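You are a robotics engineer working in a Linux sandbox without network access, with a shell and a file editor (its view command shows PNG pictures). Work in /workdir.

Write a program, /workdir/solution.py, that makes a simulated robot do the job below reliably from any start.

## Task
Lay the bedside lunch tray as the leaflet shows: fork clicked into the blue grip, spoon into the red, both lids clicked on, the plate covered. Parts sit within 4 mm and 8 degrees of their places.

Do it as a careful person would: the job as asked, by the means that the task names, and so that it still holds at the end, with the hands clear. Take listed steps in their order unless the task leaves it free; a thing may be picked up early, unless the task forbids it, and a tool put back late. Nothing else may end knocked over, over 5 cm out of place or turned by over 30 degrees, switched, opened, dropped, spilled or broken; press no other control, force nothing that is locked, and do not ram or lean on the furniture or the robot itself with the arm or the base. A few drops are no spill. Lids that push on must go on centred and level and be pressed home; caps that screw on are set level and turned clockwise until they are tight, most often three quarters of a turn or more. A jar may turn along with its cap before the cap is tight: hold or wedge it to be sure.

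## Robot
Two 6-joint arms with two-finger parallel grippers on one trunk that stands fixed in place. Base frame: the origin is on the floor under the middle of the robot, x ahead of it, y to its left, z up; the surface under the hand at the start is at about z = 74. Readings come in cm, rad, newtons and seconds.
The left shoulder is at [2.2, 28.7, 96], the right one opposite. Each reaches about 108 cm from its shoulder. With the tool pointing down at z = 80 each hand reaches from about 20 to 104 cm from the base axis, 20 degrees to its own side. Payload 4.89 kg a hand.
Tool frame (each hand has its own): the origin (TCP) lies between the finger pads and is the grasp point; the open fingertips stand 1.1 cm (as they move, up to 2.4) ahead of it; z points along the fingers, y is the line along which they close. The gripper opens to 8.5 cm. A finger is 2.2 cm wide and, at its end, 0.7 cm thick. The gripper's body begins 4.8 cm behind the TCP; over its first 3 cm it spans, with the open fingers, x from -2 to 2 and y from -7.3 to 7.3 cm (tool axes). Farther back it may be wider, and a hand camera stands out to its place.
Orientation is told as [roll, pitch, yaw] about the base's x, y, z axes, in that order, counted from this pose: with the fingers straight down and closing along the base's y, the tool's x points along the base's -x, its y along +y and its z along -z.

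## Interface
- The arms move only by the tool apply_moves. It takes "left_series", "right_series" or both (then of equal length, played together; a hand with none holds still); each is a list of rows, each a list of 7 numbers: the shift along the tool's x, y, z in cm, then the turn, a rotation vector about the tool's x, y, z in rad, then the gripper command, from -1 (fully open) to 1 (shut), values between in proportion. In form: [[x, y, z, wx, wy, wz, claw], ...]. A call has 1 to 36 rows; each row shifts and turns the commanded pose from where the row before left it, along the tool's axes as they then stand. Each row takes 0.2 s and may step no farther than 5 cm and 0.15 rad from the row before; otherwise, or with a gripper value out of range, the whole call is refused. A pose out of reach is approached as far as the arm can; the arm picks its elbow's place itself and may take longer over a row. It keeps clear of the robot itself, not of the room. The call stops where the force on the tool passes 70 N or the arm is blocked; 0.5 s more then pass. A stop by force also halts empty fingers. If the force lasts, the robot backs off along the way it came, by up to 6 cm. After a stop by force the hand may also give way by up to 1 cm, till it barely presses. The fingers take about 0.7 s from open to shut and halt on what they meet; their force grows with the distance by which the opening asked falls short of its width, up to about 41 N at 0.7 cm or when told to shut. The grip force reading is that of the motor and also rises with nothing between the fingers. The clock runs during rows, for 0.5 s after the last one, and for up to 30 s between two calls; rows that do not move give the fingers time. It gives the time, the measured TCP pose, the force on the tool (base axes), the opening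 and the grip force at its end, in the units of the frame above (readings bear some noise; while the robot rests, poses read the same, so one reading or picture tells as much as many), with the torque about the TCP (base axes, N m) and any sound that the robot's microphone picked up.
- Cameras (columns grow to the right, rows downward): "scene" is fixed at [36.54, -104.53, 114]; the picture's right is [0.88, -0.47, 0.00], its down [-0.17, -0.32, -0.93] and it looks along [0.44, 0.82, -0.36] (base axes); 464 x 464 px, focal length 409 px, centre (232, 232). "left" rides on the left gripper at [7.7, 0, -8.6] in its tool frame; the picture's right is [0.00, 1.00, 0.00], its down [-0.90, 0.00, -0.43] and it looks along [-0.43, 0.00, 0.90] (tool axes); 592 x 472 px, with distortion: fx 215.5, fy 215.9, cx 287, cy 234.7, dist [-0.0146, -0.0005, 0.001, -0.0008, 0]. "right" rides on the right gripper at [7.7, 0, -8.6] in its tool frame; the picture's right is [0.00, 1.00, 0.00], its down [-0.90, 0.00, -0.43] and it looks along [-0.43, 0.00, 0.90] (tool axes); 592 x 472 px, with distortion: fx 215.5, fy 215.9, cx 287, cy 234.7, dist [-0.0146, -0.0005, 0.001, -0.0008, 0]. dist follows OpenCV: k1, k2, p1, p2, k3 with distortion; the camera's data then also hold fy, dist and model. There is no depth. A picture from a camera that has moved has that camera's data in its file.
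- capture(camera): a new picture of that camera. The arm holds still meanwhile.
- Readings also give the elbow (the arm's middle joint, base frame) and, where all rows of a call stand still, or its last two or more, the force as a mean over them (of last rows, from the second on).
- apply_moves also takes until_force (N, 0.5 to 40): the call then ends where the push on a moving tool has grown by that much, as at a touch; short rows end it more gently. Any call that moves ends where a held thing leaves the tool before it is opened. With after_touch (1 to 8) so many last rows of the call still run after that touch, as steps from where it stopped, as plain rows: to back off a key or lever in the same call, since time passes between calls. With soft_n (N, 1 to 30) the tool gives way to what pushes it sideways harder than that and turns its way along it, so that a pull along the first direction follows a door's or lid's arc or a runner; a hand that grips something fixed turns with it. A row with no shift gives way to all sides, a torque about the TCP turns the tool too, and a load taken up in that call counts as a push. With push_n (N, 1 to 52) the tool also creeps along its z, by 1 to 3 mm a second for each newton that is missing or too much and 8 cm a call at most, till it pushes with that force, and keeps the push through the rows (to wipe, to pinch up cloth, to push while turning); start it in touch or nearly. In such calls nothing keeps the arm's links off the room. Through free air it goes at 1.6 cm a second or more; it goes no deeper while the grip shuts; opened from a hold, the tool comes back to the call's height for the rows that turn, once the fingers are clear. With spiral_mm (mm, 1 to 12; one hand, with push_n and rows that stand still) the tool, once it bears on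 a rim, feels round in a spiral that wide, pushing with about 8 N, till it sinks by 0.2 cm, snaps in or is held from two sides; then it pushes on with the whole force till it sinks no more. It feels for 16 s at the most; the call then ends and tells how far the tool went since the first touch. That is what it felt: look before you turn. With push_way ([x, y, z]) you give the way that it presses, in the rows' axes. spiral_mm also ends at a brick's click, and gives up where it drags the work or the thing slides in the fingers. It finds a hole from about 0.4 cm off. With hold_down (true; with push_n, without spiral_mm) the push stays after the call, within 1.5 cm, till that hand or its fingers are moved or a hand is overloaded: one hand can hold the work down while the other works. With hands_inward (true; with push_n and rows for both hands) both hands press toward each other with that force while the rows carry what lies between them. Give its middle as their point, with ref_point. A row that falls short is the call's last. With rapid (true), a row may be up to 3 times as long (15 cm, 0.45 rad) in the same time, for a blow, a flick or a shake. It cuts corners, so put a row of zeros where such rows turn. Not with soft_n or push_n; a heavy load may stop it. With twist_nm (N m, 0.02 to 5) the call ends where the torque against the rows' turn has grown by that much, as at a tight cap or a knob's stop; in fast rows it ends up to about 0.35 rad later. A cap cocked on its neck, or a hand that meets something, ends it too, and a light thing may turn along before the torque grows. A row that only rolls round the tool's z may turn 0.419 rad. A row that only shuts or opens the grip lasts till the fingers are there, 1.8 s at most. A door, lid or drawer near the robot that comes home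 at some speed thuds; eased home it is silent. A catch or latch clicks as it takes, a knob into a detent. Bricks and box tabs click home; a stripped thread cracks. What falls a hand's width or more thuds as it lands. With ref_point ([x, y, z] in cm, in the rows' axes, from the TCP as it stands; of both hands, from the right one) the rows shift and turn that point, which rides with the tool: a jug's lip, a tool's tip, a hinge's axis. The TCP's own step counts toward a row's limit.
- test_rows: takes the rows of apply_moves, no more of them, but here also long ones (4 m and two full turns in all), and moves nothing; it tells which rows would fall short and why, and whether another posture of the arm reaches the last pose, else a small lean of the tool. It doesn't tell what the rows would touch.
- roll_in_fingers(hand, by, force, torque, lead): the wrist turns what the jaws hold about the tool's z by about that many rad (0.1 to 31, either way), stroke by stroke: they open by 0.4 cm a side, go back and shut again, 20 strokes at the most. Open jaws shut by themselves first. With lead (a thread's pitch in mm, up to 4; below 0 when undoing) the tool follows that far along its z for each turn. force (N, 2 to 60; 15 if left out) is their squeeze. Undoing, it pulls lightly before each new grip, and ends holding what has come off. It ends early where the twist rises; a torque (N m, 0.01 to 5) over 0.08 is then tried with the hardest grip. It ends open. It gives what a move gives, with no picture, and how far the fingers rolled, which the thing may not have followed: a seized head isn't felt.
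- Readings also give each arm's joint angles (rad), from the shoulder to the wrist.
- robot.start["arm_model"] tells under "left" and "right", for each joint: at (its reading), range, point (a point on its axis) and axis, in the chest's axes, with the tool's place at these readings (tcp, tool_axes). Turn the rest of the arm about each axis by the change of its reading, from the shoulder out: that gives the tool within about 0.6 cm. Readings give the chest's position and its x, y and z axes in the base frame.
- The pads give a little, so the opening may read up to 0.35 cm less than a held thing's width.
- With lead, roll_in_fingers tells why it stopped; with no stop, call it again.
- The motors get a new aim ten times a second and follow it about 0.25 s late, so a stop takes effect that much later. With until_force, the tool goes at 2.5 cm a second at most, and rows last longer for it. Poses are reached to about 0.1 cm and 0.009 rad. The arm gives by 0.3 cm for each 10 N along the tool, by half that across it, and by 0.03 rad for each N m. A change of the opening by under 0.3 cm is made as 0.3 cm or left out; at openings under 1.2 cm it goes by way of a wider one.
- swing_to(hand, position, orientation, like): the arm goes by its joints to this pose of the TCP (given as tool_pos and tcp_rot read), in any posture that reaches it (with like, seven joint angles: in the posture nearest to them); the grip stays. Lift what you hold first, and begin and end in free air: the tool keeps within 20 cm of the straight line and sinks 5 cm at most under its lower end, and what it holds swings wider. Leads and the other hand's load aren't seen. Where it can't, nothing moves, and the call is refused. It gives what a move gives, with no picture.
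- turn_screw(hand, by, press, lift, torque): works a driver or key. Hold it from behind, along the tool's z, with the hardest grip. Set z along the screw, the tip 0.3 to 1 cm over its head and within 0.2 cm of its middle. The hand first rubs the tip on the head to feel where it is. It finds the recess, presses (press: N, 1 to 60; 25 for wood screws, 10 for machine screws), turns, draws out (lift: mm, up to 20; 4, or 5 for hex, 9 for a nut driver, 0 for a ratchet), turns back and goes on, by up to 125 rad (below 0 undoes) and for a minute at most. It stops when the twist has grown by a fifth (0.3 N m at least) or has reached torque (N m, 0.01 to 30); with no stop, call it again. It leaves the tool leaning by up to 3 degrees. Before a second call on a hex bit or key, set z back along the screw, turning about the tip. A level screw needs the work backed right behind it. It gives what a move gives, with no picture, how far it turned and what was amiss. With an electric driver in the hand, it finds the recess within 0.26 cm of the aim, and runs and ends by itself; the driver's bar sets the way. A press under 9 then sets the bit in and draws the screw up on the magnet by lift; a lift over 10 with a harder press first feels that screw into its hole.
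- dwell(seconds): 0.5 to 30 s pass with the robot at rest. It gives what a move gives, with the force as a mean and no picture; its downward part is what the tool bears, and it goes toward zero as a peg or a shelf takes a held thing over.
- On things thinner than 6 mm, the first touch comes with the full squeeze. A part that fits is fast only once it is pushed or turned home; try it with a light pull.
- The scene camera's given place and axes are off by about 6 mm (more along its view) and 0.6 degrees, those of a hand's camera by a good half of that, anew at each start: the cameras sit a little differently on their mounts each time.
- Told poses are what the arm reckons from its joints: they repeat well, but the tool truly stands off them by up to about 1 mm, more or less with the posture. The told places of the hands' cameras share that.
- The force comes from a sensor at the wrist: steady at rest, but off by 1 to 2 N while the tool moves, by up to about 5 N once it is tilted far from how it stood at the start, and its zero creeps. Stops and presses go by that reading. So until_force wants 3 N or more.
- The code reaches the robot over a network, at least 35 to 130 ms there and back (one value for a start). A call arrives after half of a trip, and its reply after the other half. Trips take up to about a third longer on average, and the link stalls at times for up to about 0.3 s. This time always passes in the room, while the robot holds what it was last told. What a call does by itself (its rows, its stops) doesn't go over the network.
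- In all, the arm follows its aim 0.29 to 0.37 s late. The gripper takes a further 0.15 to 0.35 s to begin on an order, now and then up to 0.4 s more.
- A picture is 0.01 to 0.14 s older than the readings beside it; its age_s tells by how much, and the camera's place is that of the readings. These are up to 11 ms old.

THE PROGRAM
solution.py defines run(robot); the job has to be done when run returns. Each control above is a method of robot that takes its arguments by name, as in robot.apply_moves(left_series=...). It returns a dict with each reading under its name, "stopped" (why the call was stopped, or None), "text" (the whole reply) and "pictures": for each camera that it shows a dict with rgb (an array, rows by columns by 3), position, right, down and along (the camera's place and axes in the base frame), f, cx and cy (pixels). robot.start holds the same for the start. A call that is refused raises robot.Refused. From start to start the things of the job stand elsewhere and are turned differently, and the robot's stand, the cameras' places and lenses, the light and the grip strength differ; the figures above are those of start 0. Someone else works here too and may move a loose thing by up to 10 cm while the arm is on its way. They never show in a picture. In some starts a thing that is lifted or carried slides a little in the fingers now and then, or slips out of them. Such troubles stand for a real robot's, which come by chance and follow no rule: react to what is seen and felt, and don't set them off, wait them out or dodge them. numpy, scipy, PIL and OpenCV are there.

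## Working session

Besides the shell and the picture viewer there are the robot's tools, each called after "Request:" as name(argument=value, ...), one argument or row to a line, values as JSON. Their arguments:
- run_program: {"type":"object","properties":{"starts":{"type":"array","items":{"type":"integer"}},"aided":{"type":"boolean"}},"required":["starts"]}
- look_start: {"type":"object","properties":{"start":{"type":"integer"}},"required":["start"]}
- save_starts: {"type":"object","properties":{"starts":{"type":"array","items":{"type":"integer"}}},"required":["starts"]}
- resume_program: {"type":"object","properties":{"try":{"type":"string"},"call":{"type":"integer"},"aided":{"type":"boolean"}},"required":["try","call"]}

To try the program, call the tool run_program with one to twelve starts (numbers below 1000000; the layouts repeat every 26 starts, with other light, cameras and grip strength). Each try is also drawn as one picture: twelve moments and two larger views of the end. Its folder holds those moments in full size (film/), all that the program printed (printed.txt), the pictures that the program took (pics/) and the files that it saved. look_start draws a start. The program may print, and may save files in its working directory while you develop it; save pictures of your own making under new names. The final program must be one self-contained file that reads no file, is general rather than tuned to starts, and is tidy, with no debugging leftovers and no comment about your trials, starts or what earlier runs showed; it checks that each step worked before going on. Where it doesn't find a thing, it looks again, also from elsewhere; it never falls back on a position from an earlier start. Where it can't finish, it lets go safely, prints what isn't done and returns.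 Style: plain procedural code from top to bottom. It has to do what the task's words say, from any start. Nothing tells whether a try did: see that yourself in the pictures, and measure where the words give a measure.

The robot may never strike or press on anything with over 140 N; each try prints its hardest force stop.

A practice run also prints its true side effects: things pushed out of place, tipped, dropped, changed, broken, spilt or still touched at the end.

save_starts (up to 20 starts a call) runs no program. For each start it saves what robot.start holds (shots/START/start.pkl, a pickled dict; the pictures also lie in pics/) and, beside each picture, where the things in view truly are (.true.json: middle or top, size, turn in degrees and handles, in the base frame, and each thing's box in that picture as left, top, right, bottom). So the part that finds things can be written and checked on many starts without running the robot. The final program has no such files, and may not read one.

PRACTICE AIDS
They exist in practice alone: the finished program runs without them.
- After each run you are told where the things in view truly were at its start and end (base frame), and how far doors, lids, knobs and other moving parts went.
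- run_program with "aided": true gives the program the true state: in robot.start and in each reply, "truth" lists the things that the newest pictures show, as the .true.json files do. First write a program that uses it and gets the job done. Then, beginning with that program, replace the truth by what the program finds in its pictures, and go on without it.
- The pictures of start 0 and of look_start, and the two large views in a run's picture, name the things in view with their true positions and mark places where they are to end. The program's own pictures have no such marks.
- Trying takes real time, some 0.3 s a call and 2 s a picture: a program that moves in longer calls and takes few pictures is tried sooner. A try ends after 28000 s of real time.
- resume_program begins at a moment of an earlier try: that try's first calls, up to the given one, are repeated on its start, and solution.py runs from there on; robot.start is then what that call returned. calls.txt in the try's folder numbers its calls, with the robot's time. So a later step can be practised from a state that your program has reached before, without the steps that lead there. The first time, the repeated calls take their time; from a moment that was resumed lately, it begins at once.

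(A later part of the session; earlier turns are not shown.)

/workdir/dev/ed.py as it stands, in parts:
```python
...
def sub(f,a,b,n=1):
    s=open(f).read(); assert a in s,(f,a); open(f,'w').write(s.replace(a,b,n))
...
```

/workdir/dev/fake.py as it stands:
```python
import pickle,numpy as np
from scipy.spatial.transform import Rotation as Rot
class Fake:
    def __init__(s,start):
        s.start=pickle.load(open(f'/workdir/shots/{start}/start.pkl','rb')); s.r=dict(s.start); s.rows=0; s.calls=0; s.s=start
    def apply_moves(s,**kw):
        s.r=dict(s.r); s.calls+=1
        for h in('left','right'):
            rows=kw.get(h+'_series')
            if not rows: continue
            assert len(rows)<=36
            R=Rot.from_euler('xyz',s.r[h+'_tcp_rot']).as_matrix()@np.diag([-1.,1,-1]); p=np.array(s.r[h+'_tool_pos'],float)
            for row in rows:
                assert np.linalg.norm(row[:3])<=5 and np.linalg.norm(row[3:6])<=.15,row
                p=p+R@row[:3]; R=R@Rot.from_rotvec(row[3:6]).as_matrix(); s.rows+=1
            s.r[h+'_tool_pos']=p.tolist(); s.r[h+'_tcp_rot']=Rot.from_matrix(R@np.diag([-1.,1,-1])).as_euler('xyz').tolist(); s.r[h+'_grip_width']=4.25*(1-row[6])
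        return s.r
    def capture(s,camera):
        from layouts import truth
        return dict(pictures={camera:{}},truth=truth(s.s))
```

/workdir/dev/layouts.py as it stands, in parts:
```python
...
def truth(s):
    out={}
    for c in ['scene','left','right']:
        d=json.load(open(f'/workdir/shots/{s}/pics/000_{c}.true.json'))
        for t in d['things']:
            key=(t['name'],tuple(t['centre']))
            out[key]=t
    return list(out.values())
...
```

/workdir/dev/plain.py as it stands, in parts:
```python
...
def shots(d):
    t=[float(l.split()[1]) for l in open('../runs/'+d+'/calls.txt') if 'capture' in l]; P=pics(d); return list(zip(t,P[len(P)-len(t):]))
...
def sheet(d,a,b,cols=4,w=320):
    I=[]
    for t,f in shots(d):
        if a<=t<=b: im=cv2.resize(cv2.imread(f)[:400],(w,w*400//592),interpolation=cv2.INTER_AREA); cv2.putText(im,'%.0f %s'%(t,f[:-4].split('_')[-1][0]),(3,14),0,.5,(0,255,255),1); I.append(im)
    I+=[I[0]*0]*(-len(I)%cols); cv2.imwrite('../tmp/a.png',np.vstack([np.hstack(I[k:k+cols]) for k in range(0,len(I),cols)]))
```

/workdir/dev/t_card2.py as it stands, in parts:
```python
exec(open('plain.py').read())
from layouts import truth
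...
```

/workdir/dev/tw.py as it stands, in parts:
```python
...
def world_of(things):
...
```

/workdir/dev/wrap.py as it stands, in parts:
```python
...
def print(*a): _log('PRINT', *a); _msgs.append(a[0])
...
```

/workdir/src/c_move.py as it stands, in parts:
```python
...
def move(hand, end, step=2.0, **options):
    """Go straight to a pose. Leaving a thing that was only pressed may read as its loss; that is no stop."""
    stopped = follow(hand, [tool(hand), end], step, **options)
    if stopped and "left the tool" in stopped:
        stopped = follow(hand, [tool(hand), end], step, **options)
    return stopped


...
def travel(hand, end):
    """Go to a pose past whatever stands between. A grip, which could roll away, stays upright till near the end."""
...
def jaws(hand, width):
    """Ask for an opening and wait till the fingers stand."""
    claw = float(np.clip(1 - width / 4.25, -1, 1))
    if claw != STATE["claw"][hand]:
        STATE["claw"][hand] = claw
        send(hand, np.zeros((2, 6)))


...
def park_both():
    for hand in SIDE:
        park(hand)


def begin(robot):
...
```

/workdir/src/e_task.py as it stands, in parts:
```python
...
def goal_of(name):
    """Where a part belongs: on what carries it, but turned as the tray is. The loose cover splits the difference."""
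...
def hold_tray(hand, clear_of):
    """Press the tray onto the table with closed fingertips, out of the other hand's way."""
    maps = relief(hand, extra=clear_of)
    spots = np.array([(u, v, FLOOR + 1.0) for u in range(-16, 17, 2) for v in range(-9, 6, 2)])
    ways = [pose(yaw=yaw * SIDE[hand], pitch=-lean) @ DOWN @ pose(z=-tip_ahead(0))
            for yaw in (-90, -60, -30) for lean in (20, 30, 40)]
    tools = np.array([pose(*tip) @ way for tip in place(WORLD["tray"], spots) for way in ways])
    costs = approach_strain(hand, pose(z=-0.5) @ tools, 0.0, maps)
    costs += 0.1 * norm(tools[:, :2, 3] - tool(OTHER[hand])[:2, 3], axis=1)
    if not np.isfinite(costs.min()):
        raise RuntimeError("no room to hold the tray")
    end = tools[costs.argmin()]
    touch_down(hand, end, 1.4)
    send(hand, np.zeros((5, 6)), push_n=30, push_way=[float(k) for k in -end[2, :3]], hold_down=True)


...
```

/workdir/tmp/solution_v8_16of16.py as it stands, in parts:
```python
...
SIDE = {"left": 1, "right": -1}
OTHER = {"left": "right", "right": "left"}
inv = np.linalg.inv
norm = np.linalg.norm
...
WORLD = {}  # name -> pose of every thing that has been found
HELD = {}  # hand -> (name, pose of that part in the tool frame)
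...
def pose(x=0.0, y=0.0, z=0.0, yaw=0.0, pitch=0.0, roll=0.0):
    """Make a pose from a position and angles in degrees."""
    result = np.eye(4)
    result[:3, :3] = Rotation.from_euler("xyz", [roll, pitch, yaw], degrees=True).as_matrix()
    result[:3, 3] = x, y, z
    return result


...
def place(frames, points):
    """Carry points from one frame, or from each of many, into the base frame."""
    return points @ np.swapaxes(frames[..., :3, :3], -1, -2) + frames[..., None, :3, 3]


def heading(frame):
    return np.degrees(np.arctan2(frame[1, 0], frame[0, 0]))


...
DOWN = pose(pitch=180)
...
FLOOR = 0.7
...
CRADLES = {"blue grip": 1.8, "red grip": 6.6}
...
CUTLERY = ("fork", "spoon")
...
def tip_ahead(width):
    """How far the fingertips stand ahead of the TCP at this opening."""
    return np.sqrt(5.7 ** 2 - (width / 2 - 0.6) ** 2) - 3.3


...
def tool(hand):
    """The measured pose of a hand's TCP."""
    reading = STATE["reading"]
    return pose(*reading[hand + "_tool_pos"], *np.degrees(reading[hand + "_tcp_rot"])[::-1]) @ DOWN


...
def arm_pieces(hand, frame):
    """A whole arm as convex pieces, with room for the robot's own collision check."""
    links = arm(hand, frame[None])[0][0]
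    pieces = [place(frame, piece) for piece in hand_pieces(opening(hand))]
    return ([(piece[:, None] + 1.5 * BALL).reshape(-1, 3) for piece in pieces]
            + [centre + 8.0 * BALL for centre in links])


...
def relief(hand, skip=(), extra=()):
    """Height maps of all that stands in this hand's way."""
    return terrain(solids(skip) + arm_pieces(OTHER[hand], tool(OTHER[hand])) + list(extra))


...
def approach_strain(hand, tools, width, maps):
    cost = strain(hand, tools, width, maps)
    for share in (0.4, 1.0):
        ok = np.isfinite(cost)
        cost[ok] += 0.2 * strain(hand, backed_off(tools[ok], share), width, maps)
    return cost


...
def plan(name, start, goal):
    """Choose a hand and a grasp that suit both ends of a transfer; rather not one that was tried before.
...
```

```bash
cd /workdir/dev; cat > t_hold.py <<'E'
exec(open('lib.py').read())
import fake
from layouts import truth
def options(hand,clear_of,us,vs,yaws,leans):
    maps = relief(hand, extra=clear_of)
    spots = np.array([(u, v, FLOOR + 1.0) for u in us for v in vs])
    ways = [pose(yaw=yaw * SIDE[hand], pitch=-lean) @ DOWN @ pose(z=-tip_ahead(0)) for yaw in yaws for lean in leans]
    lab=[(u,v,y,l) for u in us for v in vs for y in yaws for l in leans]
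    tools = np.array([pose(*tip) @ way for tip in place(WORLD["tray"], spots) for way in ways])
    costs = approach_strain(hand, pose(z=-0.5) @ tools, 0.0, maps)
    costs += 0.1 * norm(tools[:, :2, 3] - tool(OTHER[hand])[:2, 3], axis=1)
    return np.isfinite(costs).sum(), lab[costs.argmin()], costs.min()
for s in map(int,sys.argv[1:]):
    f=fake.Fake(s); f.r.update(left_grip_force=9,right_grip_force=9); f.start=f.r; fake.Fake.Refused=KeyError; begin(f); park_both()
    W=tw.world_of(truth(s))
    if 'leaflet' not in W: W['leaflet']=pose(W['tray'][0,3]+31,W['tray'][1,3],74,-90)
    WORLD.update(W)
    for g in CRADLES: WORLD[g]=goal_of(g)
    for n in CUTLERY:
        park_both(); c=plan(n,WORLD[n],goal_of(n))
        if c is None: print(s,n,'no plan'); WORLD[n]=goal_of(n); continue
        h,grasp,gap,_,end=c; jaws(h,1.0); HELD[h]=n,inv(grasp)
        travel(h,pose(z=3)@goal_of(n)@pose(0,6.5,1)@grasp); travel(h,goal_of(n)@pose(0,6.5,1)@grasp); cl=arm_pieces(h,goal_of(n)@grasp); t=time.time()
        a=options(OTHER[h],cl,range(-16,17,2),range(-9,6,2),(-90,-60,-30),(20,30,40)); t1=time.time()-t
        b=options(OTHER[h],cl,range(-18,19,2),range(-11,12,2),(-120,-90,-60,-30),(20,30,40,50))
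        print(s,n,h[0],'tray %.0f'%heading(WORLD['tray']),'old %d %s %.1f'%a,'| new %d %s %.1f'%b,'%.1fs %.1fs'%(t1,time.time()-t-t1),flush=True)
        HELD.clear(); WORLD[n]=goal_of(n); jaws(h,3); move(h,pose(z=8)@tool(h))
E
nproc; for k in "0 1 2 3 4 5 6" "7 8 9 10 11 12" "13 14 15 16 17 18 19" "20 21 22 23 24 25"; do python3 t_hold.py $k > ../tmp/h_${k%% *}.txt 2>&1 & done; wait; cat ../tmp/h_{0,7,13,20}.txt
```

```text
2
0 fork r tray -92 old 58 (-12, 5, -90, 20) 3.2 | new 124 (-12, 5, -90, 20) 3.2 0.4s 0.8s
0 spoon r tray -92 old 99 (-8, 5, -60, 20) 3.3 | new 205 (-8, 5, -60, 20) 3.3 0.4s 1.0s
1 fork r tray -91 old 59 (-12, 5, -90, 20) 3.2 | new 132 (-12, 5, -90, 20) 3.2 0.4s 0.9s
1 spoon r tray -91 old 102 (-8, 5, -60, 20) 3.3 | new 217 (-8, 5, -60, 20) 3.3 0.3s 1.0s
2 fork r tray 91 old 31 (16, 3, -60, 20) 3.2 | new 87 (16, 3, -60, 20) 3.2 0.3s 0.8s
2 spoon r tray 91 old 1 (16, -9, -90, 20) 8.7 | new 15 (16, -9, -120, 20) 6.0 0.3s 0.7s
3 fork r tray -94 old 56 (-12, 5, -90, 20) 3.2 | new 129 (-12, 5, -90, 20) 3.2 0.3s 0.7s
3 spoon r tray -94 old 97 (-8, 5, -60, 20) 3.3 | new 211 (-8, 5, -60, 20) 3.3 0.5s 0.9s
4 fork r tray -89 old 62 (-12, 5, -90, 20) 3.2 | new 132 (-12, 5, -90, 20) 3.2 0.3s 0.8s
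4 spoon r tray -89 old 104 (-8, 5, -90, 20) 3.3 | new 217 (-8, 5, -120, 20) 3.3 0.3s 1.0s
5 fork r tray -90 old 59 (-12, 5, -90, 20) 3.2 | new 142 (-12, 5, -90, 20) 3.2 0.3s 0.7s
5 spoon r tray -90 old 101 (-8, 5, -60, 20) 3.3 | new 221 (-8, 5, -60, 20) 3.3 0.3s 0.7s
6 fork r tray -89 old 57 (-12, 5, -90, 20) 3.2 | new 124 (-12, 5, -90, 20) 3.2 0.2s 0.6s
6 spoon r tray -89 old 102 (-8, 5, -60, 20) 3.3 | new 210 (-8, 5, -60, 20) 3.3 0.2s 0.4s
7 fork r tray -89 old 59 (-12, 5, -90, 20) 3.2 | new 124 (-12, 5, -90, 20) 3.2 0.4s 0.8s
7 spoon r tray -89 old 102 (-8, 5, -90, 20) 3.3 | new 208 (-8, 5, -120, 20) 3.3 0.3s 0.9s
8 fork r tray -92 old 60 (-12, 5, -90, 20) 3.2 | new 130 (-12, 5, -90, 20) 3.2 0.4s 0.9s
8 spoon r tray -92 old 101 (-8, 5, -60, 20) 3.3 | new 213 (-8, 5, -60, 20) 3.3 0.4s 1.1s
9 fork r tray -89 old 63 (-12, 5, -90, 20) 3.2 | new 135 (-12, 5, -90, 20) 3.2 0.2s 0.9s
9 spoon r tray -89 old 107 (-8, 5, -60, 20) 3.3 | new 220 (-8, 5, -60, 20) 3.3 0.3s 1.0s
10 fork r tray -87 old 61 (-12, 5, -90, 20) 3.2 | new 126 (-12, 5, -90, 20) 3.2 0.3s 0.8s
10 spoon r tray -87 old 103 (-8, 5, -90, 20) 3.3 | new 209 (-8, 5, -90, 20) 3.3 0.3s 0.8s
11 fork r tray -90 old 60 (-12, 5, -90, 20) 3.2 | new 149 (-12, 5, -90, 20) 3.2 0.3s 0.8s
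11 spoon r tray -90 old 108 (-8, 5, -60, 20) 3.3 | new 239 (-8, 5, -60, 20) 3.3 0.4s 0.8s
12 fork r tray -92 old 59 (-12, 5, -90, 20) 3.2 | new 129 (-12, 5, -90, 20) 3.2 0.3s 0.9s
12 spoon r tray -92 old 102 (-8, 5, -60, 20) 3.3 | new 212 (-8, 5, -60, 20) 3.3 0.3s 0.9s
13 fork r tray -93 old 57 (-12, 5, -90, 20) 3.2 | new 124 (-12, 5, -90, 20) 3.2 0.4s 0.9s
13 spoon r tray -93 old 98 (-8, 5, -60, 20) 3.3 | new 206 (-8, 5, -60, 20) 3.3 0.3s 1.0s
14 fork r tray 95 old 33 (16, 3, -60, 20) 3.3 | new 82 (16, 3, -60, 20) 3.3 0.3s 1.0s
14 spoon r tray 95 old 1 (16, -9, -90, 20) 8.7 | new 10 (16, -9, -120, 20) 6.0 0.3s 0.9s
15 fork r tray -89 old 57 (-12, -3, -60, 20) 3.3 | new 116 (-12, -3, -60, 20) 3.3 0.4s 0.6s
15 spoon r tray -89 old 101 (-8, 5, -60, 20) 3.3 | new 188 (-8, 5, -60, 20) 3.3 0.3s 0.6s
16 fork r tray -89 old 63 (-12, 5, -90, 20) 3.2 | new 137 (-12, 5, -90, 20) 3.2 0.3s 0.8s
16 spoon r tray -89 old 108 (-8, 5, -90, 20) 3.3 | new 224 (-8, 5, -120, 20) 3.3 0.3s 0.8s
17 fork r tray -89 old 62 (-12, 5, -90, 20) 3.2 | new 131 (-12, 5, -90, 20) 3.2 0.3s 0.7s
17 spoon r tray -89 old 106 (-8, 5, -90, 20) 3.3 | new 217 (-8, 5, -120, 20) 3.3 0.3s 0.8s
18 fork r tray -91 old 59 (-12, 5, -90, 20) 3.2 | new 131 (-12, 5, -90, 20) 3.2 0.3s 0.7s
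18 spoon r tray -91 old 104 (-8, 5, -60, 20) 3.3 | new 217 (-8, 5, -60, 20) 3.3 0.3s 0.8s
19 fork r tray -89 old 59 (-12, 5, -90, 20) 3.2 | new 128 (-12, 5, -90, 20) 3.2 0.1s 0.4s
19 spoon r tray -89 old 105 (-8, 5, -60, 20) 3.3 | new 214 (-8, 5, -60, 20) 3.3 0.1s 0.4s
20 fork r tray -90 old 59 (-12, 5, -90, 20) 3.2 | new 148 (-12, 5, -90, 20) 3.2 0.4s 1.0s
20 spoon r tray -90 old 103 (-8, 5, -60, 20) 3.3 | new 230 (-8, 5, -60, 20) 3.3 0.4s 1.0s
21 fork r tray -90 old 59 (-12, 5, -90, 20) 3.2 | new 144 (-12, 5, -90, 20) 3.2 0.3s 0.8s
21 spoon r tray -90 old 101 (-8, 5, -60, 20) 3.3 | new 229 (-8, 5, -60, 20) 3.3 0.4s 1.0s
22 fork r tray -90 old 61 (-12, 5, -90, 20) 3.2 | new 155 (-12, 5, -90, 20) 3.2 0.3s 0.8s
22 spoon r tray -90 old 105 (-8, 5, -90, 20) 3.3 | new 244 (-8, 5, -120, 20) 3.3 0.3s 0.8s
23 fork r tray -86 old 60 (-12, 5, -90, 20) 3.2 | new 126 (-12, 5, -90, 20) 3.2 0.3s 0.8s
23 spoon r tray -86 old 106 (-8, 5, -60, 20) 3.3 | new 217 (-8, 5, -120, 20) 3.3 0.4s 0.9s
24 fork r tray -89 old 62 (-12, 5, -90, 20) 3.2 | new 134 (-12, 5, -90, 20) 3.2 0.3s 0.8s
24 spoon r tray -89 old 105 (-8, 5, -90, 20) 3.3 | new 220 (-8, 5, -120, 20) 3.3 0.3s 0.8s
25 fork r tray -90 old 59 (-12, 5, -90, 20) 3.2 | new 145 (-12, 5, -90, 20) 3.2 0.3s 0.9s
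25 spoon r tray -90 old 101 (-8, 5, -60, 20) 3.3 | new 231 (-8, 5, -60, 20) 3.3 0.3s 0.8s
```

```bash
cd /workdir/dev; python3 - <<'E'
s=open('t_hold.py').read()
s=s[:s.index('for s in map')]+'''
rng=np.random.default_rng(0)
for s in map(int,sys.argv[1:]):
  for rep in range(8):
    f=fake.Fake(s); f.r.update(left_grip_force=9,right_grip_force=9); f.start=f.r; fake.Fake.Refused=KeyError; begin(f); park_both()
    W=tw.world_of(truth(s))
    if 'leaflet' not in W: W['leaflet']=pose(W['tray'][0,3]+31,W['tray'][1,3],74,-90)
    W['tray']=W['tray']@pose(*rng.uniform(-2,2,2),yaw=rng.uniform(-5,5)); WORLD.update(W)
    for g in list(CRADLES)+['fork']: WORLD[g]=goal_of(g)
    n='spoon'
    park_both(); c=plan(n,WORLD[n],goal_of(n))
    if c is None: print('noplan'); continue
    h,grasp,gap,_,end=c; grasp=pose(y=rng.uniform(-.5,.5))@grasp; jaws(h,1.0); HELD[h]=n,inv(grasp)
    travel(h,pose(z=3)@goal_of(n)@pose(0,6.5,1)@grasp); travel(h,goal_of(n)@pose(0,6.5,1)@grasp); cl=arm_pieces(h,goal_of(n)@grasp)
    R=[options(OTHER[h],cl,*o) for o in ((range(-16,17,2),range(-9,6,2),(-90,-60,-30),(20,30,40)),(range(-16,17,2),range(-9,6,2),(-120,-90,-60,-30),(20,30,40)),(range(-18,19,2),range(-11,6,2),(-120,-90,-60,-30),(20,30,40)),(range(-17,18,2),range(-11,12,2),(-150,-120,-90,-60,-30,0),(10,20,30,40,50)))]
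    print(s,' | '.join('%d %s %.1f'%r for r in R),flush=True); HELD.clear()
'''
open('t_hold2.py','w').write(s)
E
python3 t_hold2.py 2 > ../tmp/h_a.txt 2>&1 & python3 t_hold2.py 14 > ../tmp/h_b.txt 2>&1; wait; cat ../tmp/h_a.txt ../tmp/h_b.txt
```

```text
2 1 (16, -9, -90, 20) 9.4 | 2 (16, -9, -120, 20) 6.5 | 4 (16, -9, -120, 20) 6.5 | 6 (17, 11, -30, 20) 4.0
2 1 (16, -9, -90, 20) 8.8 | 3 (14, -9, -120, 20) 5.7 | 9 (14, -9, -120, 20) 5.7 | 9 (15, -9, -120, 20) 4.5
2 1 (16, -9, -90, 20) 8.7 | 2 (16, -9, -120, 20) 6.0 | 7 (16, -9, -120, 20) 6.0 | 8 (17, 11, -60, 20) 4.2
2 1 (16, -9, -90, 20) 8.7 | 3 (14, -9, -120, 20) 5.6 | 8 (14, -9, -120, 20) 5.6 | 8 (17, 11, -60, 20) 4.6
2 1 (16, -9, -90, 20) 9.2 | 2 (16, -9, -120, 20) 8.7 | 12 (18, -11, -90, 20) 6.0 | 6 (17, 11, -30, 20) 4.2
2 1 (16, -9, -90, 20) 8.7 | 4 (14, -9, -120, 20) 5.7 | 11 (14, -9, -120, 20) 5.7 | 8 (15, -9, -120, 20) 4.5
2 2 (16, -7, -90, 20) 7.4 | 4 (16, -9, -120, 20) 5.8 | 11 (16, -9, -120, 20) 5.8 | 8 (15, -9, -90, 20) 5.1
2 1 (16, -9, -90, 20) 8.7 | 3 (14, -9, -120, 20) 5.6 | 10 (14, -9, -120, 20) 5.6 | 9 (17, 11, -30, 20) 4.2
14 1 (16, -9, -90, 20) 9.3 | 2 (16, -9, -120, 20) 6.5 | 16 (16, -9, -120, 20) 6.5 | 8 (17, 11, -30, 20) 4.4
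14 1 (16, -9, -90, 20) 8.8 | 4 (14, -9, -120, 20) 6.1 | 9 (14, -9, -120, 20) 6.1 | 7 (15, -9, -120, 20) 4.5
14 1 (16, -9, -90, 20) 6.6 | 3 (16, -9, -120, 20) 6.0 | 6 (16, -9, -120, 20) 6.0 | 9 (17, 11, -30, 20) 4.2
14 1 (16, -9, -90, 20) 8.7 | 3 (16, -9, -120, 20) 6.0 | 7 (16, -9, -120, 20) 6.0 | 8 (17, 11, -30, 20) 4.3
14 1 (16, -9, -90, 20) 6.1 | 3 (16, -9, -120, 20) 6.0 | 11 (16, -9, -120, 20) 6.0 | 9 (17, 11, -60, 20) 4.8
14 1 (16, -9, -90, 20) 8.7 | 4 (14, -9, -120, 20) 6.0 | 6 (14, -9, -120, 20) 6.0 | 8 (15, -9, -120, 20) 4.5
14 2 (14, -9, -90, 20) 5.6 | 5 (14, -9, -90, 20) 5.6 | 6 (14, -9, -90, 20) 5.6 | 7 (15, -9, -120, 20) 4.6
14 1 (16, -9, -90, 20) 8.7 | 4 (16, -9, -120, 20) 6.0 | 11 (16, -9, -120, 20) 6.0 | 9 (15, -9, -120, 20) 5.0
```

```bash
cd /workdir/dev; python3 - <<'E'
exec(open('ed.py').read())
sub(E,"for u in range(-16, 17, 2) for v in range(-9, 6, 2)])","for u in range(-18, 19) for v in range(-11, 6)])")
sub(E,"for yaw in (-90, -60, -30) for lean in (20, 30, 40)]","for yaw in (-120, -90, -60, -30) for lean in (20, 30, 40)]")
E
python3 - <<'E'
import glob,numpy as np
for f in sorted(glob.glob('ends_*.txt')):
    o=[]
    for line in open(f):
        s,rest=line.split(':'); T=[np.array(p.split(),float) for p in rest.split(';')]
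        o.append('%s:%+d'%(s,(T[14][3]-T[0][3]+180)%360-180))
    print(f,' '.join(o))
E
sed -n 134,156p ../src/e_task.py; sed -n 199,258p ../src/e_task.py; grep -n "spout" ../src/d_see.py
```

```text
ends_028.txt 1000:+0 1001:+3 1002:+0 1003:+5 1004:-1 1005:+1 1006:-2 1007:-3
ends_029.txt 1008:-1 1009:+1 1010:+2 1011:+4 1012:+3 1013:+90 1014:+1 1015:+0
ends_037.txt 1024:+2 1025:-1 1026:+2 1027:+2 1028:+1 1029:-2 1030:+0 1031:-1
ends_038.txt 1032:-2 1033:-6 1034:+1 1035:+2 1036:-1 1037:+1 1038:+2 1039:-3
ends_039.txt 1040:+1 1041:+1 1043:+0 1044:-2
ends_040.txt 1046:-2 1047:+0 1048:+4 1049:-4
ends_043.txt 1050:+2 1051:+0 1052:-2 1053:+7 1054:-2 1055:-3 1067:+2 1068:-2
def in_sight(name, view, points):
    """Whether these points of a thing are in the picture, with no hand and no other thing in front of them."""
    rays = np.linspace(points, camera_of(view)[:3, 3], 120)[1:].reshape(1, -1, 3)
    return (headroom(terrain(solids([name])), rays)[0, 0] > 0
            and lookup(screen(view, name), project(view, points)).max() < 1e3)


def right_way_round(name, views, frame):
    """Turn a pose end for end if the part's dark mark shows at the other end."""
    mark, swap = MARKS[name]
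    votes = []
    for way in (frame, frame @ swap):
        points, shades = place(way, mark), []
        for view in views if name == "card" else look_against(way @ pose(z=10)):
            sight = (inv(way) @ camera_of(view))[:3, 3] - mark.mean(0)
            if (abs(sight[1]) if name == "card" else sight[2]) > 0.4 * norm(sight) and in_sight(name, view, points):
                dark, light = np.percentile(lookup(view["tone"][..., 0], project(view, points)), (8, 85)) + 10
                shades.append(np.log(light / dark))
        votes.append(np.mean(shades or [0.25]))
    return frame if votes[0] >= votes[1] else frame @ swap


def loosely(name):
def twirls(name):
    """Turns about a part's own axis that leave its outline much the same."""
    return TURNS[name] if name in ("plate", "holder", "spout lid") else (0,)


def recheck(name, view):
    """Correct a resting part's pose from a close picture; give how far it was off, in cm."""
    before = WORLD[name]
    frame, grade = fit(name, [view], before, resting(name, before))
    other, other_grade = find(name, [view], [before @ pose(yaw=yaw) for yaw in twirls(name)], 2.5, 0.3)
    if other_grade > 1.05 * grade:
        frame, grade = other, other_grade
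    if grade < (LOST if apart(before, frame) < 0.4 else FOUND):
        raise RuntimeError("the %s is not where it was" % name)
    note(name, frame)
    return apart(before, frame)


def tell_apart(name, view):
    """Fork and spoon have the same handle: swap the two if a close picture shows the other's head."""
    frame = WORLD.pop(name)
    seen = max([part for part in CUTLERY if part not in LAID],
               key=lambda part: fit(part, [view], frame, resting(part, frame))[1] + 0.03 * (part == name))
    WORLD[name], WORLD[seen] = WORLD.get(seen, frame), frame
    if seen != name:
        raise RuntimeError("the %s was mistaken for the %s" % (seen, name))


def on_edge(hand):
    """Whether a held piece of cutlery has turned, so that the fingers pinch its faces."""
    return HELD[hand][0] in CUTLERY and opening(hand) < 0.7


def recheck_load(hand):
    """See how the held part sits in the fingers, and whether it has slid; give the picture."""
    view = photograph(hand)
    name = HELD[hand][0]
    pads, deep = tool(hand) @ pose(z=1.5), name not in CUTLERY
    frame, grade = fit(name, [view], WORLD[name], (0.15, 0.05, 0, 0.02 * deep, 0.05 * deep, 0.03), pivot=pads)
    slid = hunt(name, [view], [screen(view, name)], WORLD[name], (0.9, 0, 0.9 * deep, 0, 0.15 * deep, 0), pads)
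    spread = 0.15, 0.05, 0.15 * deep, 0.02 * deep, 0.05 * deep, 0.03
    slid, slid_grade = best(fit(name, [view], start, spread, pivot=pads) for start in (frame, slid))
    if slid_grade > 1.05 * grade and apart(frame, slid) > 0.35:
        frame, grade = slid, slid_grade
    if grade < 0.2 or on_edge(hand):
        HELD[hand] = name, inv(tool(hand)) @ pose(z=-3.0) @ WORLD[name]
        raise RuntimeError("the %s has turned in the fingers" % name)
    if grade > FOUND:
        HELD[hand] = name, inv(tool(hand)) @ frame
        WORLD[name] = frame
    return view


def on_top(name):
    """The part that goes on this one, if it is there; else None."""
    return next((part for part, (base, local, _) in STEPS.items() if base == name != "tray"
                 and part in WORLD and distance(WORLD[part], WORLD[name] @ local) < 3), None)


def gone(name, view):
45:    "spout lid": [ring(2.8, 0.9), ring(0.52, 3.35, y=-2.0) * [1, 0.76, 1], ring(1.0, 1.3, y=-2.0) * [1, 0.76, 1]],
48:RIMS = {"card": slice(2), "cover": slice(0), "bowl lid": slice(0), "plate": slice(2), "spout lid": slice(1, 2)}
81:    "spout lid": {"blue": around(2.0, 1.0)},
352:         "spout lid": range(0, 360, 15)}
```

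```bash
cd /workdir/dev; python3 - <<'E'
exec(open('plain.py').read())
d='043_start1053'
S=shots(d); print([('%.0f'%t,f[:-4].split('_')[-1][0]) for t,f in S[-16:]])
I=[]
for t,f in S[-12:]:
    im=cv2.imread(f)[60:400,110:470]; cv2.putText(im,'%.0f'%t,(3,14),0,.5,(0,255,255),1); I.append(im)
cv2.imwrite('../tmp/a.png',np.vstack([np.hstack(I[k:k+4]) for k in range(0,12,4)]))
E
```

```text
[('853', 'r'), ('868', 'r'), ('874', 'r'), ('877', 'r'), ('883', 'r'), ('890', 'r'), ('902', 'r'), ('908', 'r'), ('909', 'r'), ('918', 'r'), ('922', 'r'), ('933', 'r'), ('958', 'r'), ('961', 'r'), ('966', 'r'), ('974', 'r')]
```

View /workdir/tmp/a.png

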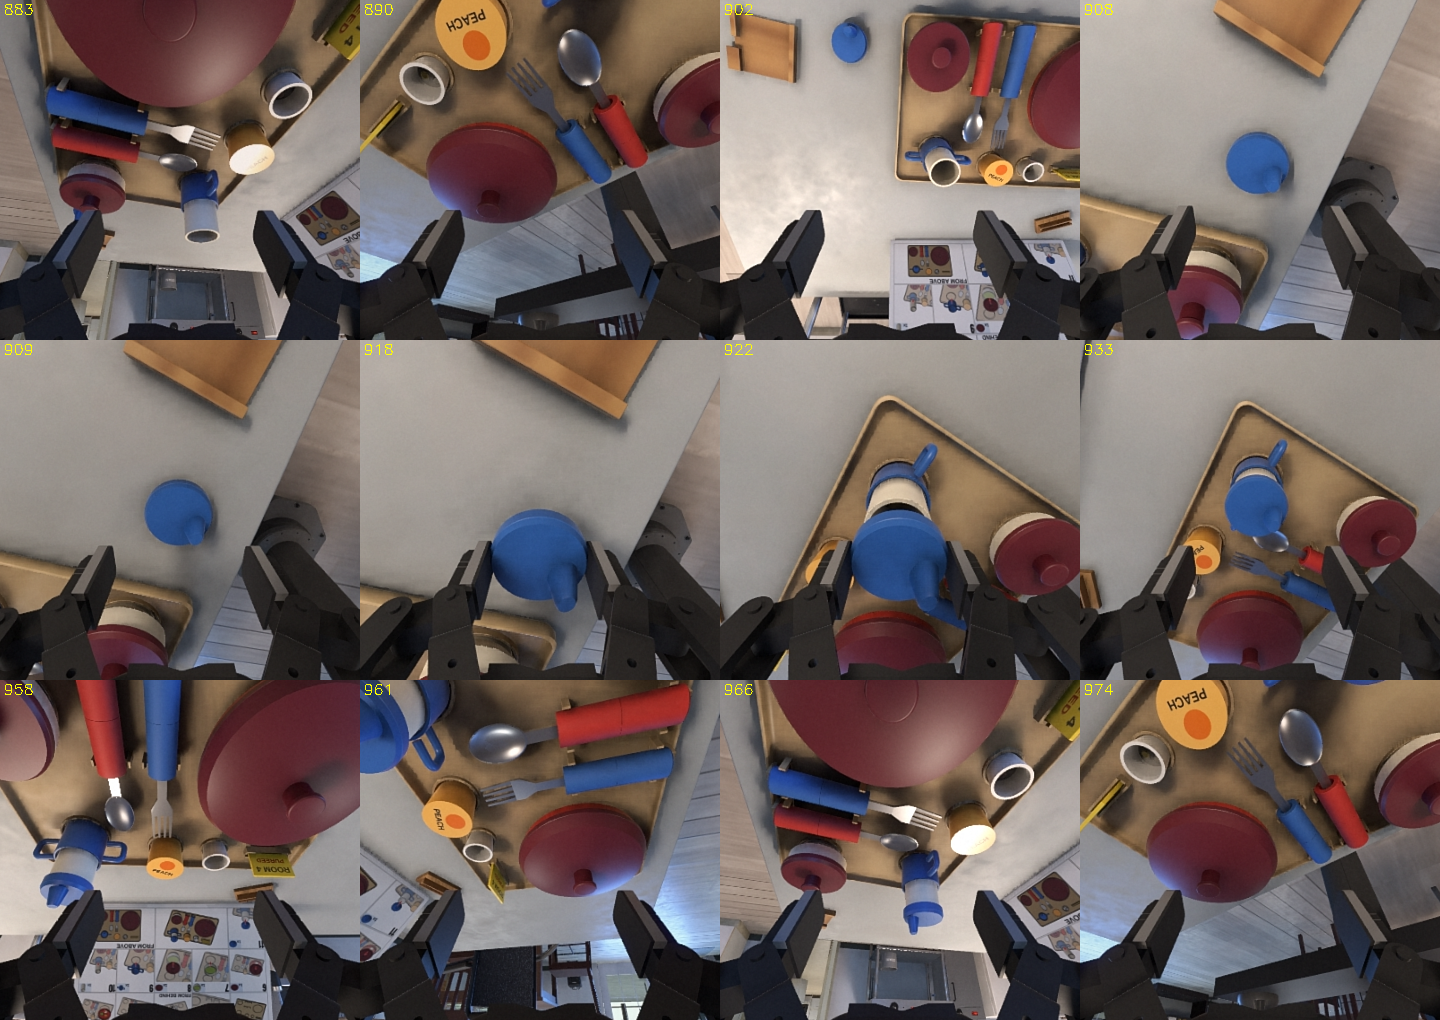

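```bash
cd /workdir/dev; grep 1013 ends_029.txt; python3 ends.py ends_029.txt | grep 1013; grep -i "spout" ../runs/029_start1013/printed.txt | cut -c1-300; sed -n 1,260p ../src/d_see.py
```

```text
1013: 69.5 -10.0 75.5 -90;65.5 0.5 76.3 -89;61.5 -24.5 77.1 19;77.3 -22.4 77.2 -90;79.3 -11.3 76.9 -79;79.3 -3.9 76.2 97;65.5 0.6 79.9 -3;77.3 -22.5 79.7 -157;79.5 4.4 77.2 91;61.4 -11.8 76.6 90;61.4 -16.5 76.6 -90;68.3 -11.8 76.8 90;68.0 -16.5 76.5 90;61.5 -24.5 80.2 76;0 0 0 0
1013 BAD worst mm: spoutlid 805.1 | deg: spoutlid 90.0 | height mm: spoutlid 850.0

# ------------------------------------------------------------------ vision

def chain(*corners):
    return np.array(corners, float)


def mirrored(z, *half):
    """A closed flat outline from its right half."""
    points = np.array([(x, y, z) for x, y in half], float)
    return np.r_[points, points[::-1] * [-1, 1, 1], points[:1]]


def around(radius, z, x=0.0, y=0.0):
    return ring(radius, z, x, y)[:48:8]


# Edges that show from any side above, besides a thing's silhouette.
LINES = {
    "tray": [chain((x, -11.5, 1.72), (x, 11.5, 1.72)) for x in (-20, -19.67, 19.67, 20)]
    + [chain((a, s * y, 1.72), (b, s * y, 1.72))
       for a, b, s in ((-17.5, 17.5, 1), (-17.5, -3, -1), (12, 17.5, -1)) for y in (13.67, 14)],
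    "leaflet": [place(LEAN, line) for line in (
        chain((-21, 0, 29.7), (-21, 0, 0), (21, 0, 0), (21, 0, 29.7), (-21, 0, 29.7)),
        chain((7, 0, 2), (16.7, 0, 2), (16.7, 0, 8.7), (7, 0, 8.7), (7, 0, 2)))],
    "rest": [chain((4.2, 2.5, 0.6), (4.2, -5.2, 0.6)), chain((-4.2, 2.5, 0.6), (-4.2, -5.2, 0.6)),
             chain((-4.2, -5.3, 1.4), (4.2, -5.3, 1.4))]
    + [chain((x, -6.1, 1.6), (x, 1.7, 1.6)) for x in (-3.02, -1.98, 1.98, 3.02)],
    "blue grip": [ring(1.27, 10), ring(0.62, 10)],
    "red grip": [ring(1.27, 10), ring(0.62, 10)],
    "fork": [mirrored(0.2, (0.3, -6.6), (0.52, -6.0), (0.52, 1.5), (1.27, 2.9), (1.27, 4.0))]
    + [chain((x + s, 4.2, 0.3), (x + s, 7.2, 0.6)) for x in (-1.08, -0.36, 0.36, 1.08) for s in (-0.12, 0.12)],
    "spoon": [mirrored(0.2, (0.52, 1.3), (0.52, -6.0), (0.3, -6.6))[:-1], ring(1.68, 0.3) * [1, 1.55, 1] + [0, 4.0, 0]],
    "pot": [ring(2.6, 4.42)],
    "cup": [ring(2.0, 3.02), ring(1.68, 3.02)],
    "card": [chain((-2.95, y, 5), (2.95, y, 5)) for y in (-0.17, 0.17)]
    + [chain((x, 0, 1.3), (x, 0, 5)) for x in (-2.95, 2.95)],
    "plate": [ring(8.25, 3.17), ring(7.85, 3.2)] + [ring(2.33, 1.3, x, y) for x, y in MOUNDS],
    "cover": [ring(8.8, 0.7)],
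    "bowl": [ring(4.17, 4.7), ring(3.81, 4.7)],
    "bowl lid": [ring(4.5, 0.7)],
    "holder": [ring(2.86, 5.0), ring(2.55, 5.0)]
    + [chain((3.1 * s, y, 4.5), (5.6 * s, y, 4.5)) for s in (1, -1) for y in (-0.4, 0.4)],
    "beaker": [ring(2.42, 9.17), ring(2.11, 9.17)],
    "spout lid": [ring(2.8, 0.9), ring(0.52, 3.35, y=-2.0) * [1, 0.76, 1], ring(1.0, 1.3, y=-2.0) * [1, 0.76, 1]],
}
# Which of those lines are true edges; the others only stand in for the silhouette in a first search.
RIMS = {"card": slice(2), "cover": slice(0), "bowl lid": slice(0), "plate": slice(2), "spout lid": slice(1, 2)}
RIDGES = [ring(radius, 1.2, x, y) for x, y, radius in RINGS.values()]
# Edges that run on past the ends of cutlery belong to something else, and count against it.
BEYOND = [chain((x, a, 0.2), (x, b, 0.2)) for x in (-0.52, 0.52) for a, b in ((-12, -7.5), (8, 12.5))]

# Hue and its leeway in degrees, least and most saturation.
COLOURS = {"red": (-6, 14, 0.55, 1), "maroon": (-10, 20, 0.17, 0.6), "orange": (30, 9, 0.42, 1),
           "yellow": (52, 10, 0.4, 1), "green": (76, 20, 0.22, 1), "blue": (223, 10, 0.42, 1),
           "tan": (32, 7, 0.2, 0.42), "brown": (26, 6, 0.35, 0.65), "pale": (0, 180, 0, 0.29)}
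TRAY_COLOUR = np.array([1.175, 1.0, 0.79])  # red, green and blue under plain light
SPINE = chain(*((0, 0, z) for z in (0.4, 2.5, 5, 7.5, 9.3)))

# Points of each thing that show a known colour.
SPOTS = {
    "tray": {"tan": block((-17, 17), (-11, 11), (FLOOR, FLOOR))[::71]},
    "leaflet": {"pale": place(LEAN, block((-20, 20), (0, 0), (1, 28))[::211]),
                "maroon": place(LEAN, chain((-7.3, 0, 6), (9.3, 0, 4.4), (15.5, 0, 3.5),
                                            (-18, 0, 14.4), (-0.4, 0, 14.2)))},
    "rest": {"brown": chain(*((0, y, 0.6) for y in (-4.7, -2, 1, 3))),
             "pale": chain(*((x, y, 1.6) for x in (-2.5, 2.5) for y in (-4, -1, 3, 4.5)))},
    "blue grip": {"blue": SPINE},
    "red grip": {"red": SPINE},
    "fork": {"pale": chain(*((0, y, 0.2) for y in (-5, -3, -1, 1, 3)))},
    "spoon": {"pale": chain(*((0, y, 0.2) for y in (-5, -3, -1, 1, 3)))},
    "pot": {"orange": np.r_[around(1.6, 3.2), around(1.6, 0.8)]},
    "cup": {"pale": around(1.2, 2.0)},
    "card": {"yellow": chain(*((x, 0, z) for x in (-2.3, 0, 2.3) for z in (0.3, 2, 4.6)))},
    "plate": {"red": around(7.2, 2.0), "green": around(1, 2, *MOUNDS[0]), "orange": around(1, 2, *MOUNDS[1])},
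    "cover": {"maroon": np.r_[around(7.5, 1.8), around(3.5, 2.5)]},
    "bowl": {"green": around(1.4, 3.3), "pale": around(4.0, 4.7)},
    "bowl lid": {"maroon": around(3.4, 1.0)},
    "holder": {"blue": np.r_[around(2.0, 3.5), [(x, 0, 4.4) for x in (-5.3, -4, 4, 5.3)]]},
    "beaker": {"pale": SPINE},
    "spout lid": {"blue": around(2.0, 1.0)},
}


def photograph(hand):
    """Take a picture with a hand's camera and prepare it for matching."""
    picture = STATE["robot"].capture(camera=hand)["pictures"][hand]
    told = pose(*picture["position"])
    told[:3, :3] = np.c_[picture["right"], picture["down"], picture["along"]]
    rgb = picture["rgb"][:380].astype(np.float32)
    red, green, blue = cv2.split(rgb)
    tone = cv2.merge([(red + green + blue) / 3, red - blue, 1.2 * green - 0.6 * (red + blue)])
    smooth = cv2.GaussianBlur(tone, (0, 0), 0.8)
    dx, dy = (cv2.Sobel(smooth, -1, a, 1 - a, scale=0.125) / (smooth[..., :1] + 40) for a in (1, 0))
    power = (dx * dx + dy * dy).sum(2)
    noise = float(np.sqrt(np.median(power)))
    grain = np.dstack([(dx * dx - dy * dy).sum(2), 2 * (dx * dy).sum(2)]) / (power + (2 * noise + 0.01) ** 2)[..., None]
    nominal = tool(hand) @ CAMERA
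    hands = [place(tool(side), piece)
             for side in SIDE for piece in hand_pieces(opening(side))[:5 if side == hand else 7]]
    return {"hand": hand, "hands": hands,
            "camera": nominal @ twist(untwist(inv(nominal) @ told) / 2),
            "focal": np.array([picture["f"], picture["fy"]]), "middle": np.array([picture["cx"], picture["cy"]]) - 0.5,
            "lens": picture["dist"], "tone": tone, "grain": grain, "noise": noise,
            "colour": (cv2.GaussianBlur(rgb, (0, 0), 1) / 255).astype(np.float16)}


def camera_of(view):
    return view["camera"] @ STATE["mount"][view["hand"]]


def project(view, points, camera=None):
    """Pixels of base-frame points; points behind or far beside the camera fall outside the picture."""
    camera = camera_of(view) if camera is None else camera
    local = (points - camera[:3, 3]) @ camera[:3, :3]
    depth = np.maximum(local[..., 2], 0.05)
    x, y = local[..., 0] / depth, local[..., 1] / depth
    k1, k2, p1, p2, k3 = view["lens"]
    square = np.minimum(x * x + y * y, 5)
    gain = 1 + square * (k1 + square * (k2 + square * k3)) + 2 * np.clip(p1 * y + p2 * x, -0.1, 0.1)
    return np.stack([x * gain + p2 * square, y * gain + p1 * square], -1) * view["focal"] + view["middle"]


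def lookup(image, pixels):
    """Values of an image at pixels; its border stands for all that lies outside."""
    columns = np.clip(pixels[..., 0] + 0.5, 0, image.shape[1] - 1).astype(int)
    return image[np.clip(pixels[..., 1] + 0.5, 0, image.shape[0] - 1).astype(int), columns]


def screen(view, name):
    """For each pixel, the height below which a point of this thing may be hidden there."""
    held = name in [part for part, _ in HELD.values()]
    pieces = [] if held and name in SLIM else [(piece, np.inf) for piece in view["hands"]]
    if not held:
        slack = {"tray": 0.3, "fork": -1.0, "spoon": -1.0}
        pieces += [(piece, piece[:, 2].max() - slack.get(other, 0.8)) for other, frame in WORLD.items()
                   if other != name for piece in (place(frame, piece) for piece in SOLIDS[other])]
    camera = camera_of(view)
    image = np.zeros(view["tone"].shape[:2], np.float32)
    for piece, top in sorted(pieces, key=lambda pair: pair[1]):
        piece = piece[(piece - camera[:3, 3]) @ camera[:3, 2] > 0.5]
        if len(piece):
            hull = cv2.convexHull(np.round(project(view, piece)).astype(np.int32))
            cv2.fillConvexPoly(image, hull, float(min(top, 1e3)))
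    image[[0, -1]] = image[:, [0, -1]] = 1e3
    return cv2.dilate(image, np.ones((5, 5)))


def sample(lines, spacing):
    """Evenly spaced points on polylines, and a second point just ahead of each."""
    pairs = []
    for line in lines:
        marks = np.r_[0, np.cumsum(norm(np.diff(line, axis=0), axis=1))]
        count = max(2, int(marks[-1] / spacing))
        at = (np.arange(count) + 0.5) * marks[-1] / count + np.array([[0], [0.01]])
        pairs.append(np.stack([np.interp(at, marks, line[:, axis]) for axis in range(3)], -1))
    return np.concatenate(pairs, 1)


def spacing_for(name, count):
    return sum(norm(np.diff(line, axis=0), axis=1).sum() for line in LINES[name]) / count


def outline(name, frame, view):
    """The edges of a thing as this view should show them, as polylines in its own frame."""
    if name in ("tray", "leaflet", "rest", "fork", "spoon"):
        return LINES[name]
    eye = (inv(frame) @ camera_of(view))[2, 3]
    lines = [line for line in LINES[name][RIMS.get(name, slice(None))] if eye > line[0, 2] + 1]
    for piece in SOLIDS[name][:1 if name == "holder" else None]:
        hull = cv2.convexHull(project(view, place(frame, piece)).astype(np.float32), returnPoints=False)[:, 0]
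        lines = lines + [piece[np.r_[hull, hull[0]]]]
    return lines


def balance(views, points, strength):
    """Set each camera's colour gains so that the warmer of these points show the colour of the tray."""
    for hand in SIDE:
        shown = np.concatenate([
            lookup(view["colour"], pixels)[lookup(screen(view, "tray"), pixels) < points[:, 2]]
            for view in views if view["hand"] == hand for pixels in [project(view, points)]]) + np.float32(0.002)
        shown = shown[np.argsort(shown[:, 0] / shown[:, 2])][int(0.7 * len(shown)):int(0.85 * len(shown)) + 1]
        STATE["gains"][hand] = (TRAY_COLOUR / np.median(shown / shown[:, 1:2], 0)) ** strength


def tint(view, colour, pixels):
    """How much some pixels look like a colour, from 0 to 1; glare may be any colour."""
    usual, leeway, least, most = COLOURS[colour]
    rgb = lookup(view["colour"], pixels).astype(np.float32) * STATE["gains"][view["hand"]].astype(np.float32)
    hue, saturation, value = cv2.cvtColor(rgb.reshape(1, -1, 3), cv2.COLOR_RGB2HSV)[0].T.reshape(3, *rgb.shape[:-1])
    off = np.abs((hue - usual + 180) % 360 - 180) - leeway
    alike = 1 - np.maximum(off / 8, np.maximum(least - saturation, saturation - most) / 0.15)
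    return np.clip(alike, 0.55 * ((value > 0.9) & (saturation < 0.25)), 1)


def colour_score(name, views, screens, frames):
    """Share of a thing's spots that show their colour, for each of many poses."""
    shares = []
    for colour, spots in SPOTS[name].items():
        points = place(frames, spots)
        total, seen = 0.0, 0.0
        for view, hidden in zip(views, screens):
            pixels = project(view, points)
            free = lookup(hidden, pixels) < points[..., 2]
            total, seen = total + (tint(view, colour, pixels) * free).sum(1), seen + free.sum(1)
        shares.append((total + 0.3) / (seen + 1))
    return np.mean(shares, 0)


def likeness(name, views, screens, frames, slack, rough=False):
    """Score many like poses by the colours and by the grain along the edges, to within slack cm."""
    colour = colour_score(name, views, screens, frames)
    keep = colour > max(0.33, 0.6 * colour.max())
    likely = frames[colour.argmax()]
    against = sample(BEYOND, 1.5) if name in CUTLERY and rough else np.zeros((2, 0, 3))
    total, seen = 0.0, 0.0
    for view, hidden in zip(views, screens):
        lines = LINES[name] if rough else outline(name, likely, view)
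        model = sample(lines + (RIDGES if name == "tray" else []), spacing_for(name, 32))
        weights = np.r_[np.ones(model.shape[1]), np.full(against.shape[1], -1.6)]
        points = place(frames[keep, None], np.concatenate([model, against], 1))
        pixels = project(view, points)
        dx, dy = np.moveaxis(pixels[:, 1] - pixels[:, 0], -1, 0)
        blur = np.clip(round(220 * slack / (camera_of(view)[2, 3] - likely[2, 3] + 3)) / 2, 0.5, 5)
        if view.get("blurred", (0,))[0] != blur:
            view["blurred"] = blur, cv2.GaussianBlur(view["grain"], (0, 0), blur)
        edge = lookup(view["blurred"][1], pixels[:, 0])
        edge = ((dy * dy - dx * dx) * edge[..., 0] - 2 * dx * dy * edge[..., 1]) / (dx * dx + dy * dy + 1e-12)
        free = lookup(hidden, pixels[:, 0]) < points[:, 0, :, 2]
        total += (np.where(weights > 0, edge, np.maximum(edge, 0)) * free) @ weights
        seen += free[:, weights > 0].sum(1)
    colour[keep] *= total / (seen + 12)
    return colour * keep


def scan(name, views, screens, frames, radius, step, count):
    """Shift each of the poses over a grid; give so many separate fits, best first."""
    line = np.arange(-int(radius / step), int(radius / step) + 1) * step
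    shifts = twist(np.stack(np.meshgrid(line, line, 0, 0, 0, 0), -1).reshape(-1, 6))
    scores = np.array([likeness(name, views, screens, shifts @ frame, step, frame[2, 2] > 0.9) for frame in frames])
    for frame, score in zip(frames, scores):
        for other in WORLD.keys() - {name, "tray", "rest", "stand"}:
            score[norm((shifts[:, :3, 3] + frame[:3, 3] - WORLD[other][:3, 3]) * [1, 1, 4], axis=1) < 1.5] = 0
    axes = np.array(frames)[:, :3, 1 if name in CUTLERY else 2]
    fits = []
    while len(fits) < count and scores.max() > 0:
        which, where = np.unravel_index(scores.argmax(), scores.shape)
        fits.append(shifts[where] @ frames[which])
        scores[np.ix_(axes @ axes[which] > 0.85, norm(shifts[:, :2, 3] - shifts[where, :2, 3], axis=1) < 1.5)] = 0
    return fits


def centred(name, frame):
    """Axes through a thing's middle along which its pose is varied: its own for cutlery, else the base's."""
    return frame @ pose(*middle(name)) if name in CUTLERY else pose(*middle(name, frame))


def hunt(name, views, screens, frame, spread, pivot=None):
    """Try many poses round this one, ever nearer to the best so far."""
    trials = np.random.default_rng(0).normal(size=(100 * np.count_nonzero(spread), 6)) * spread
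```

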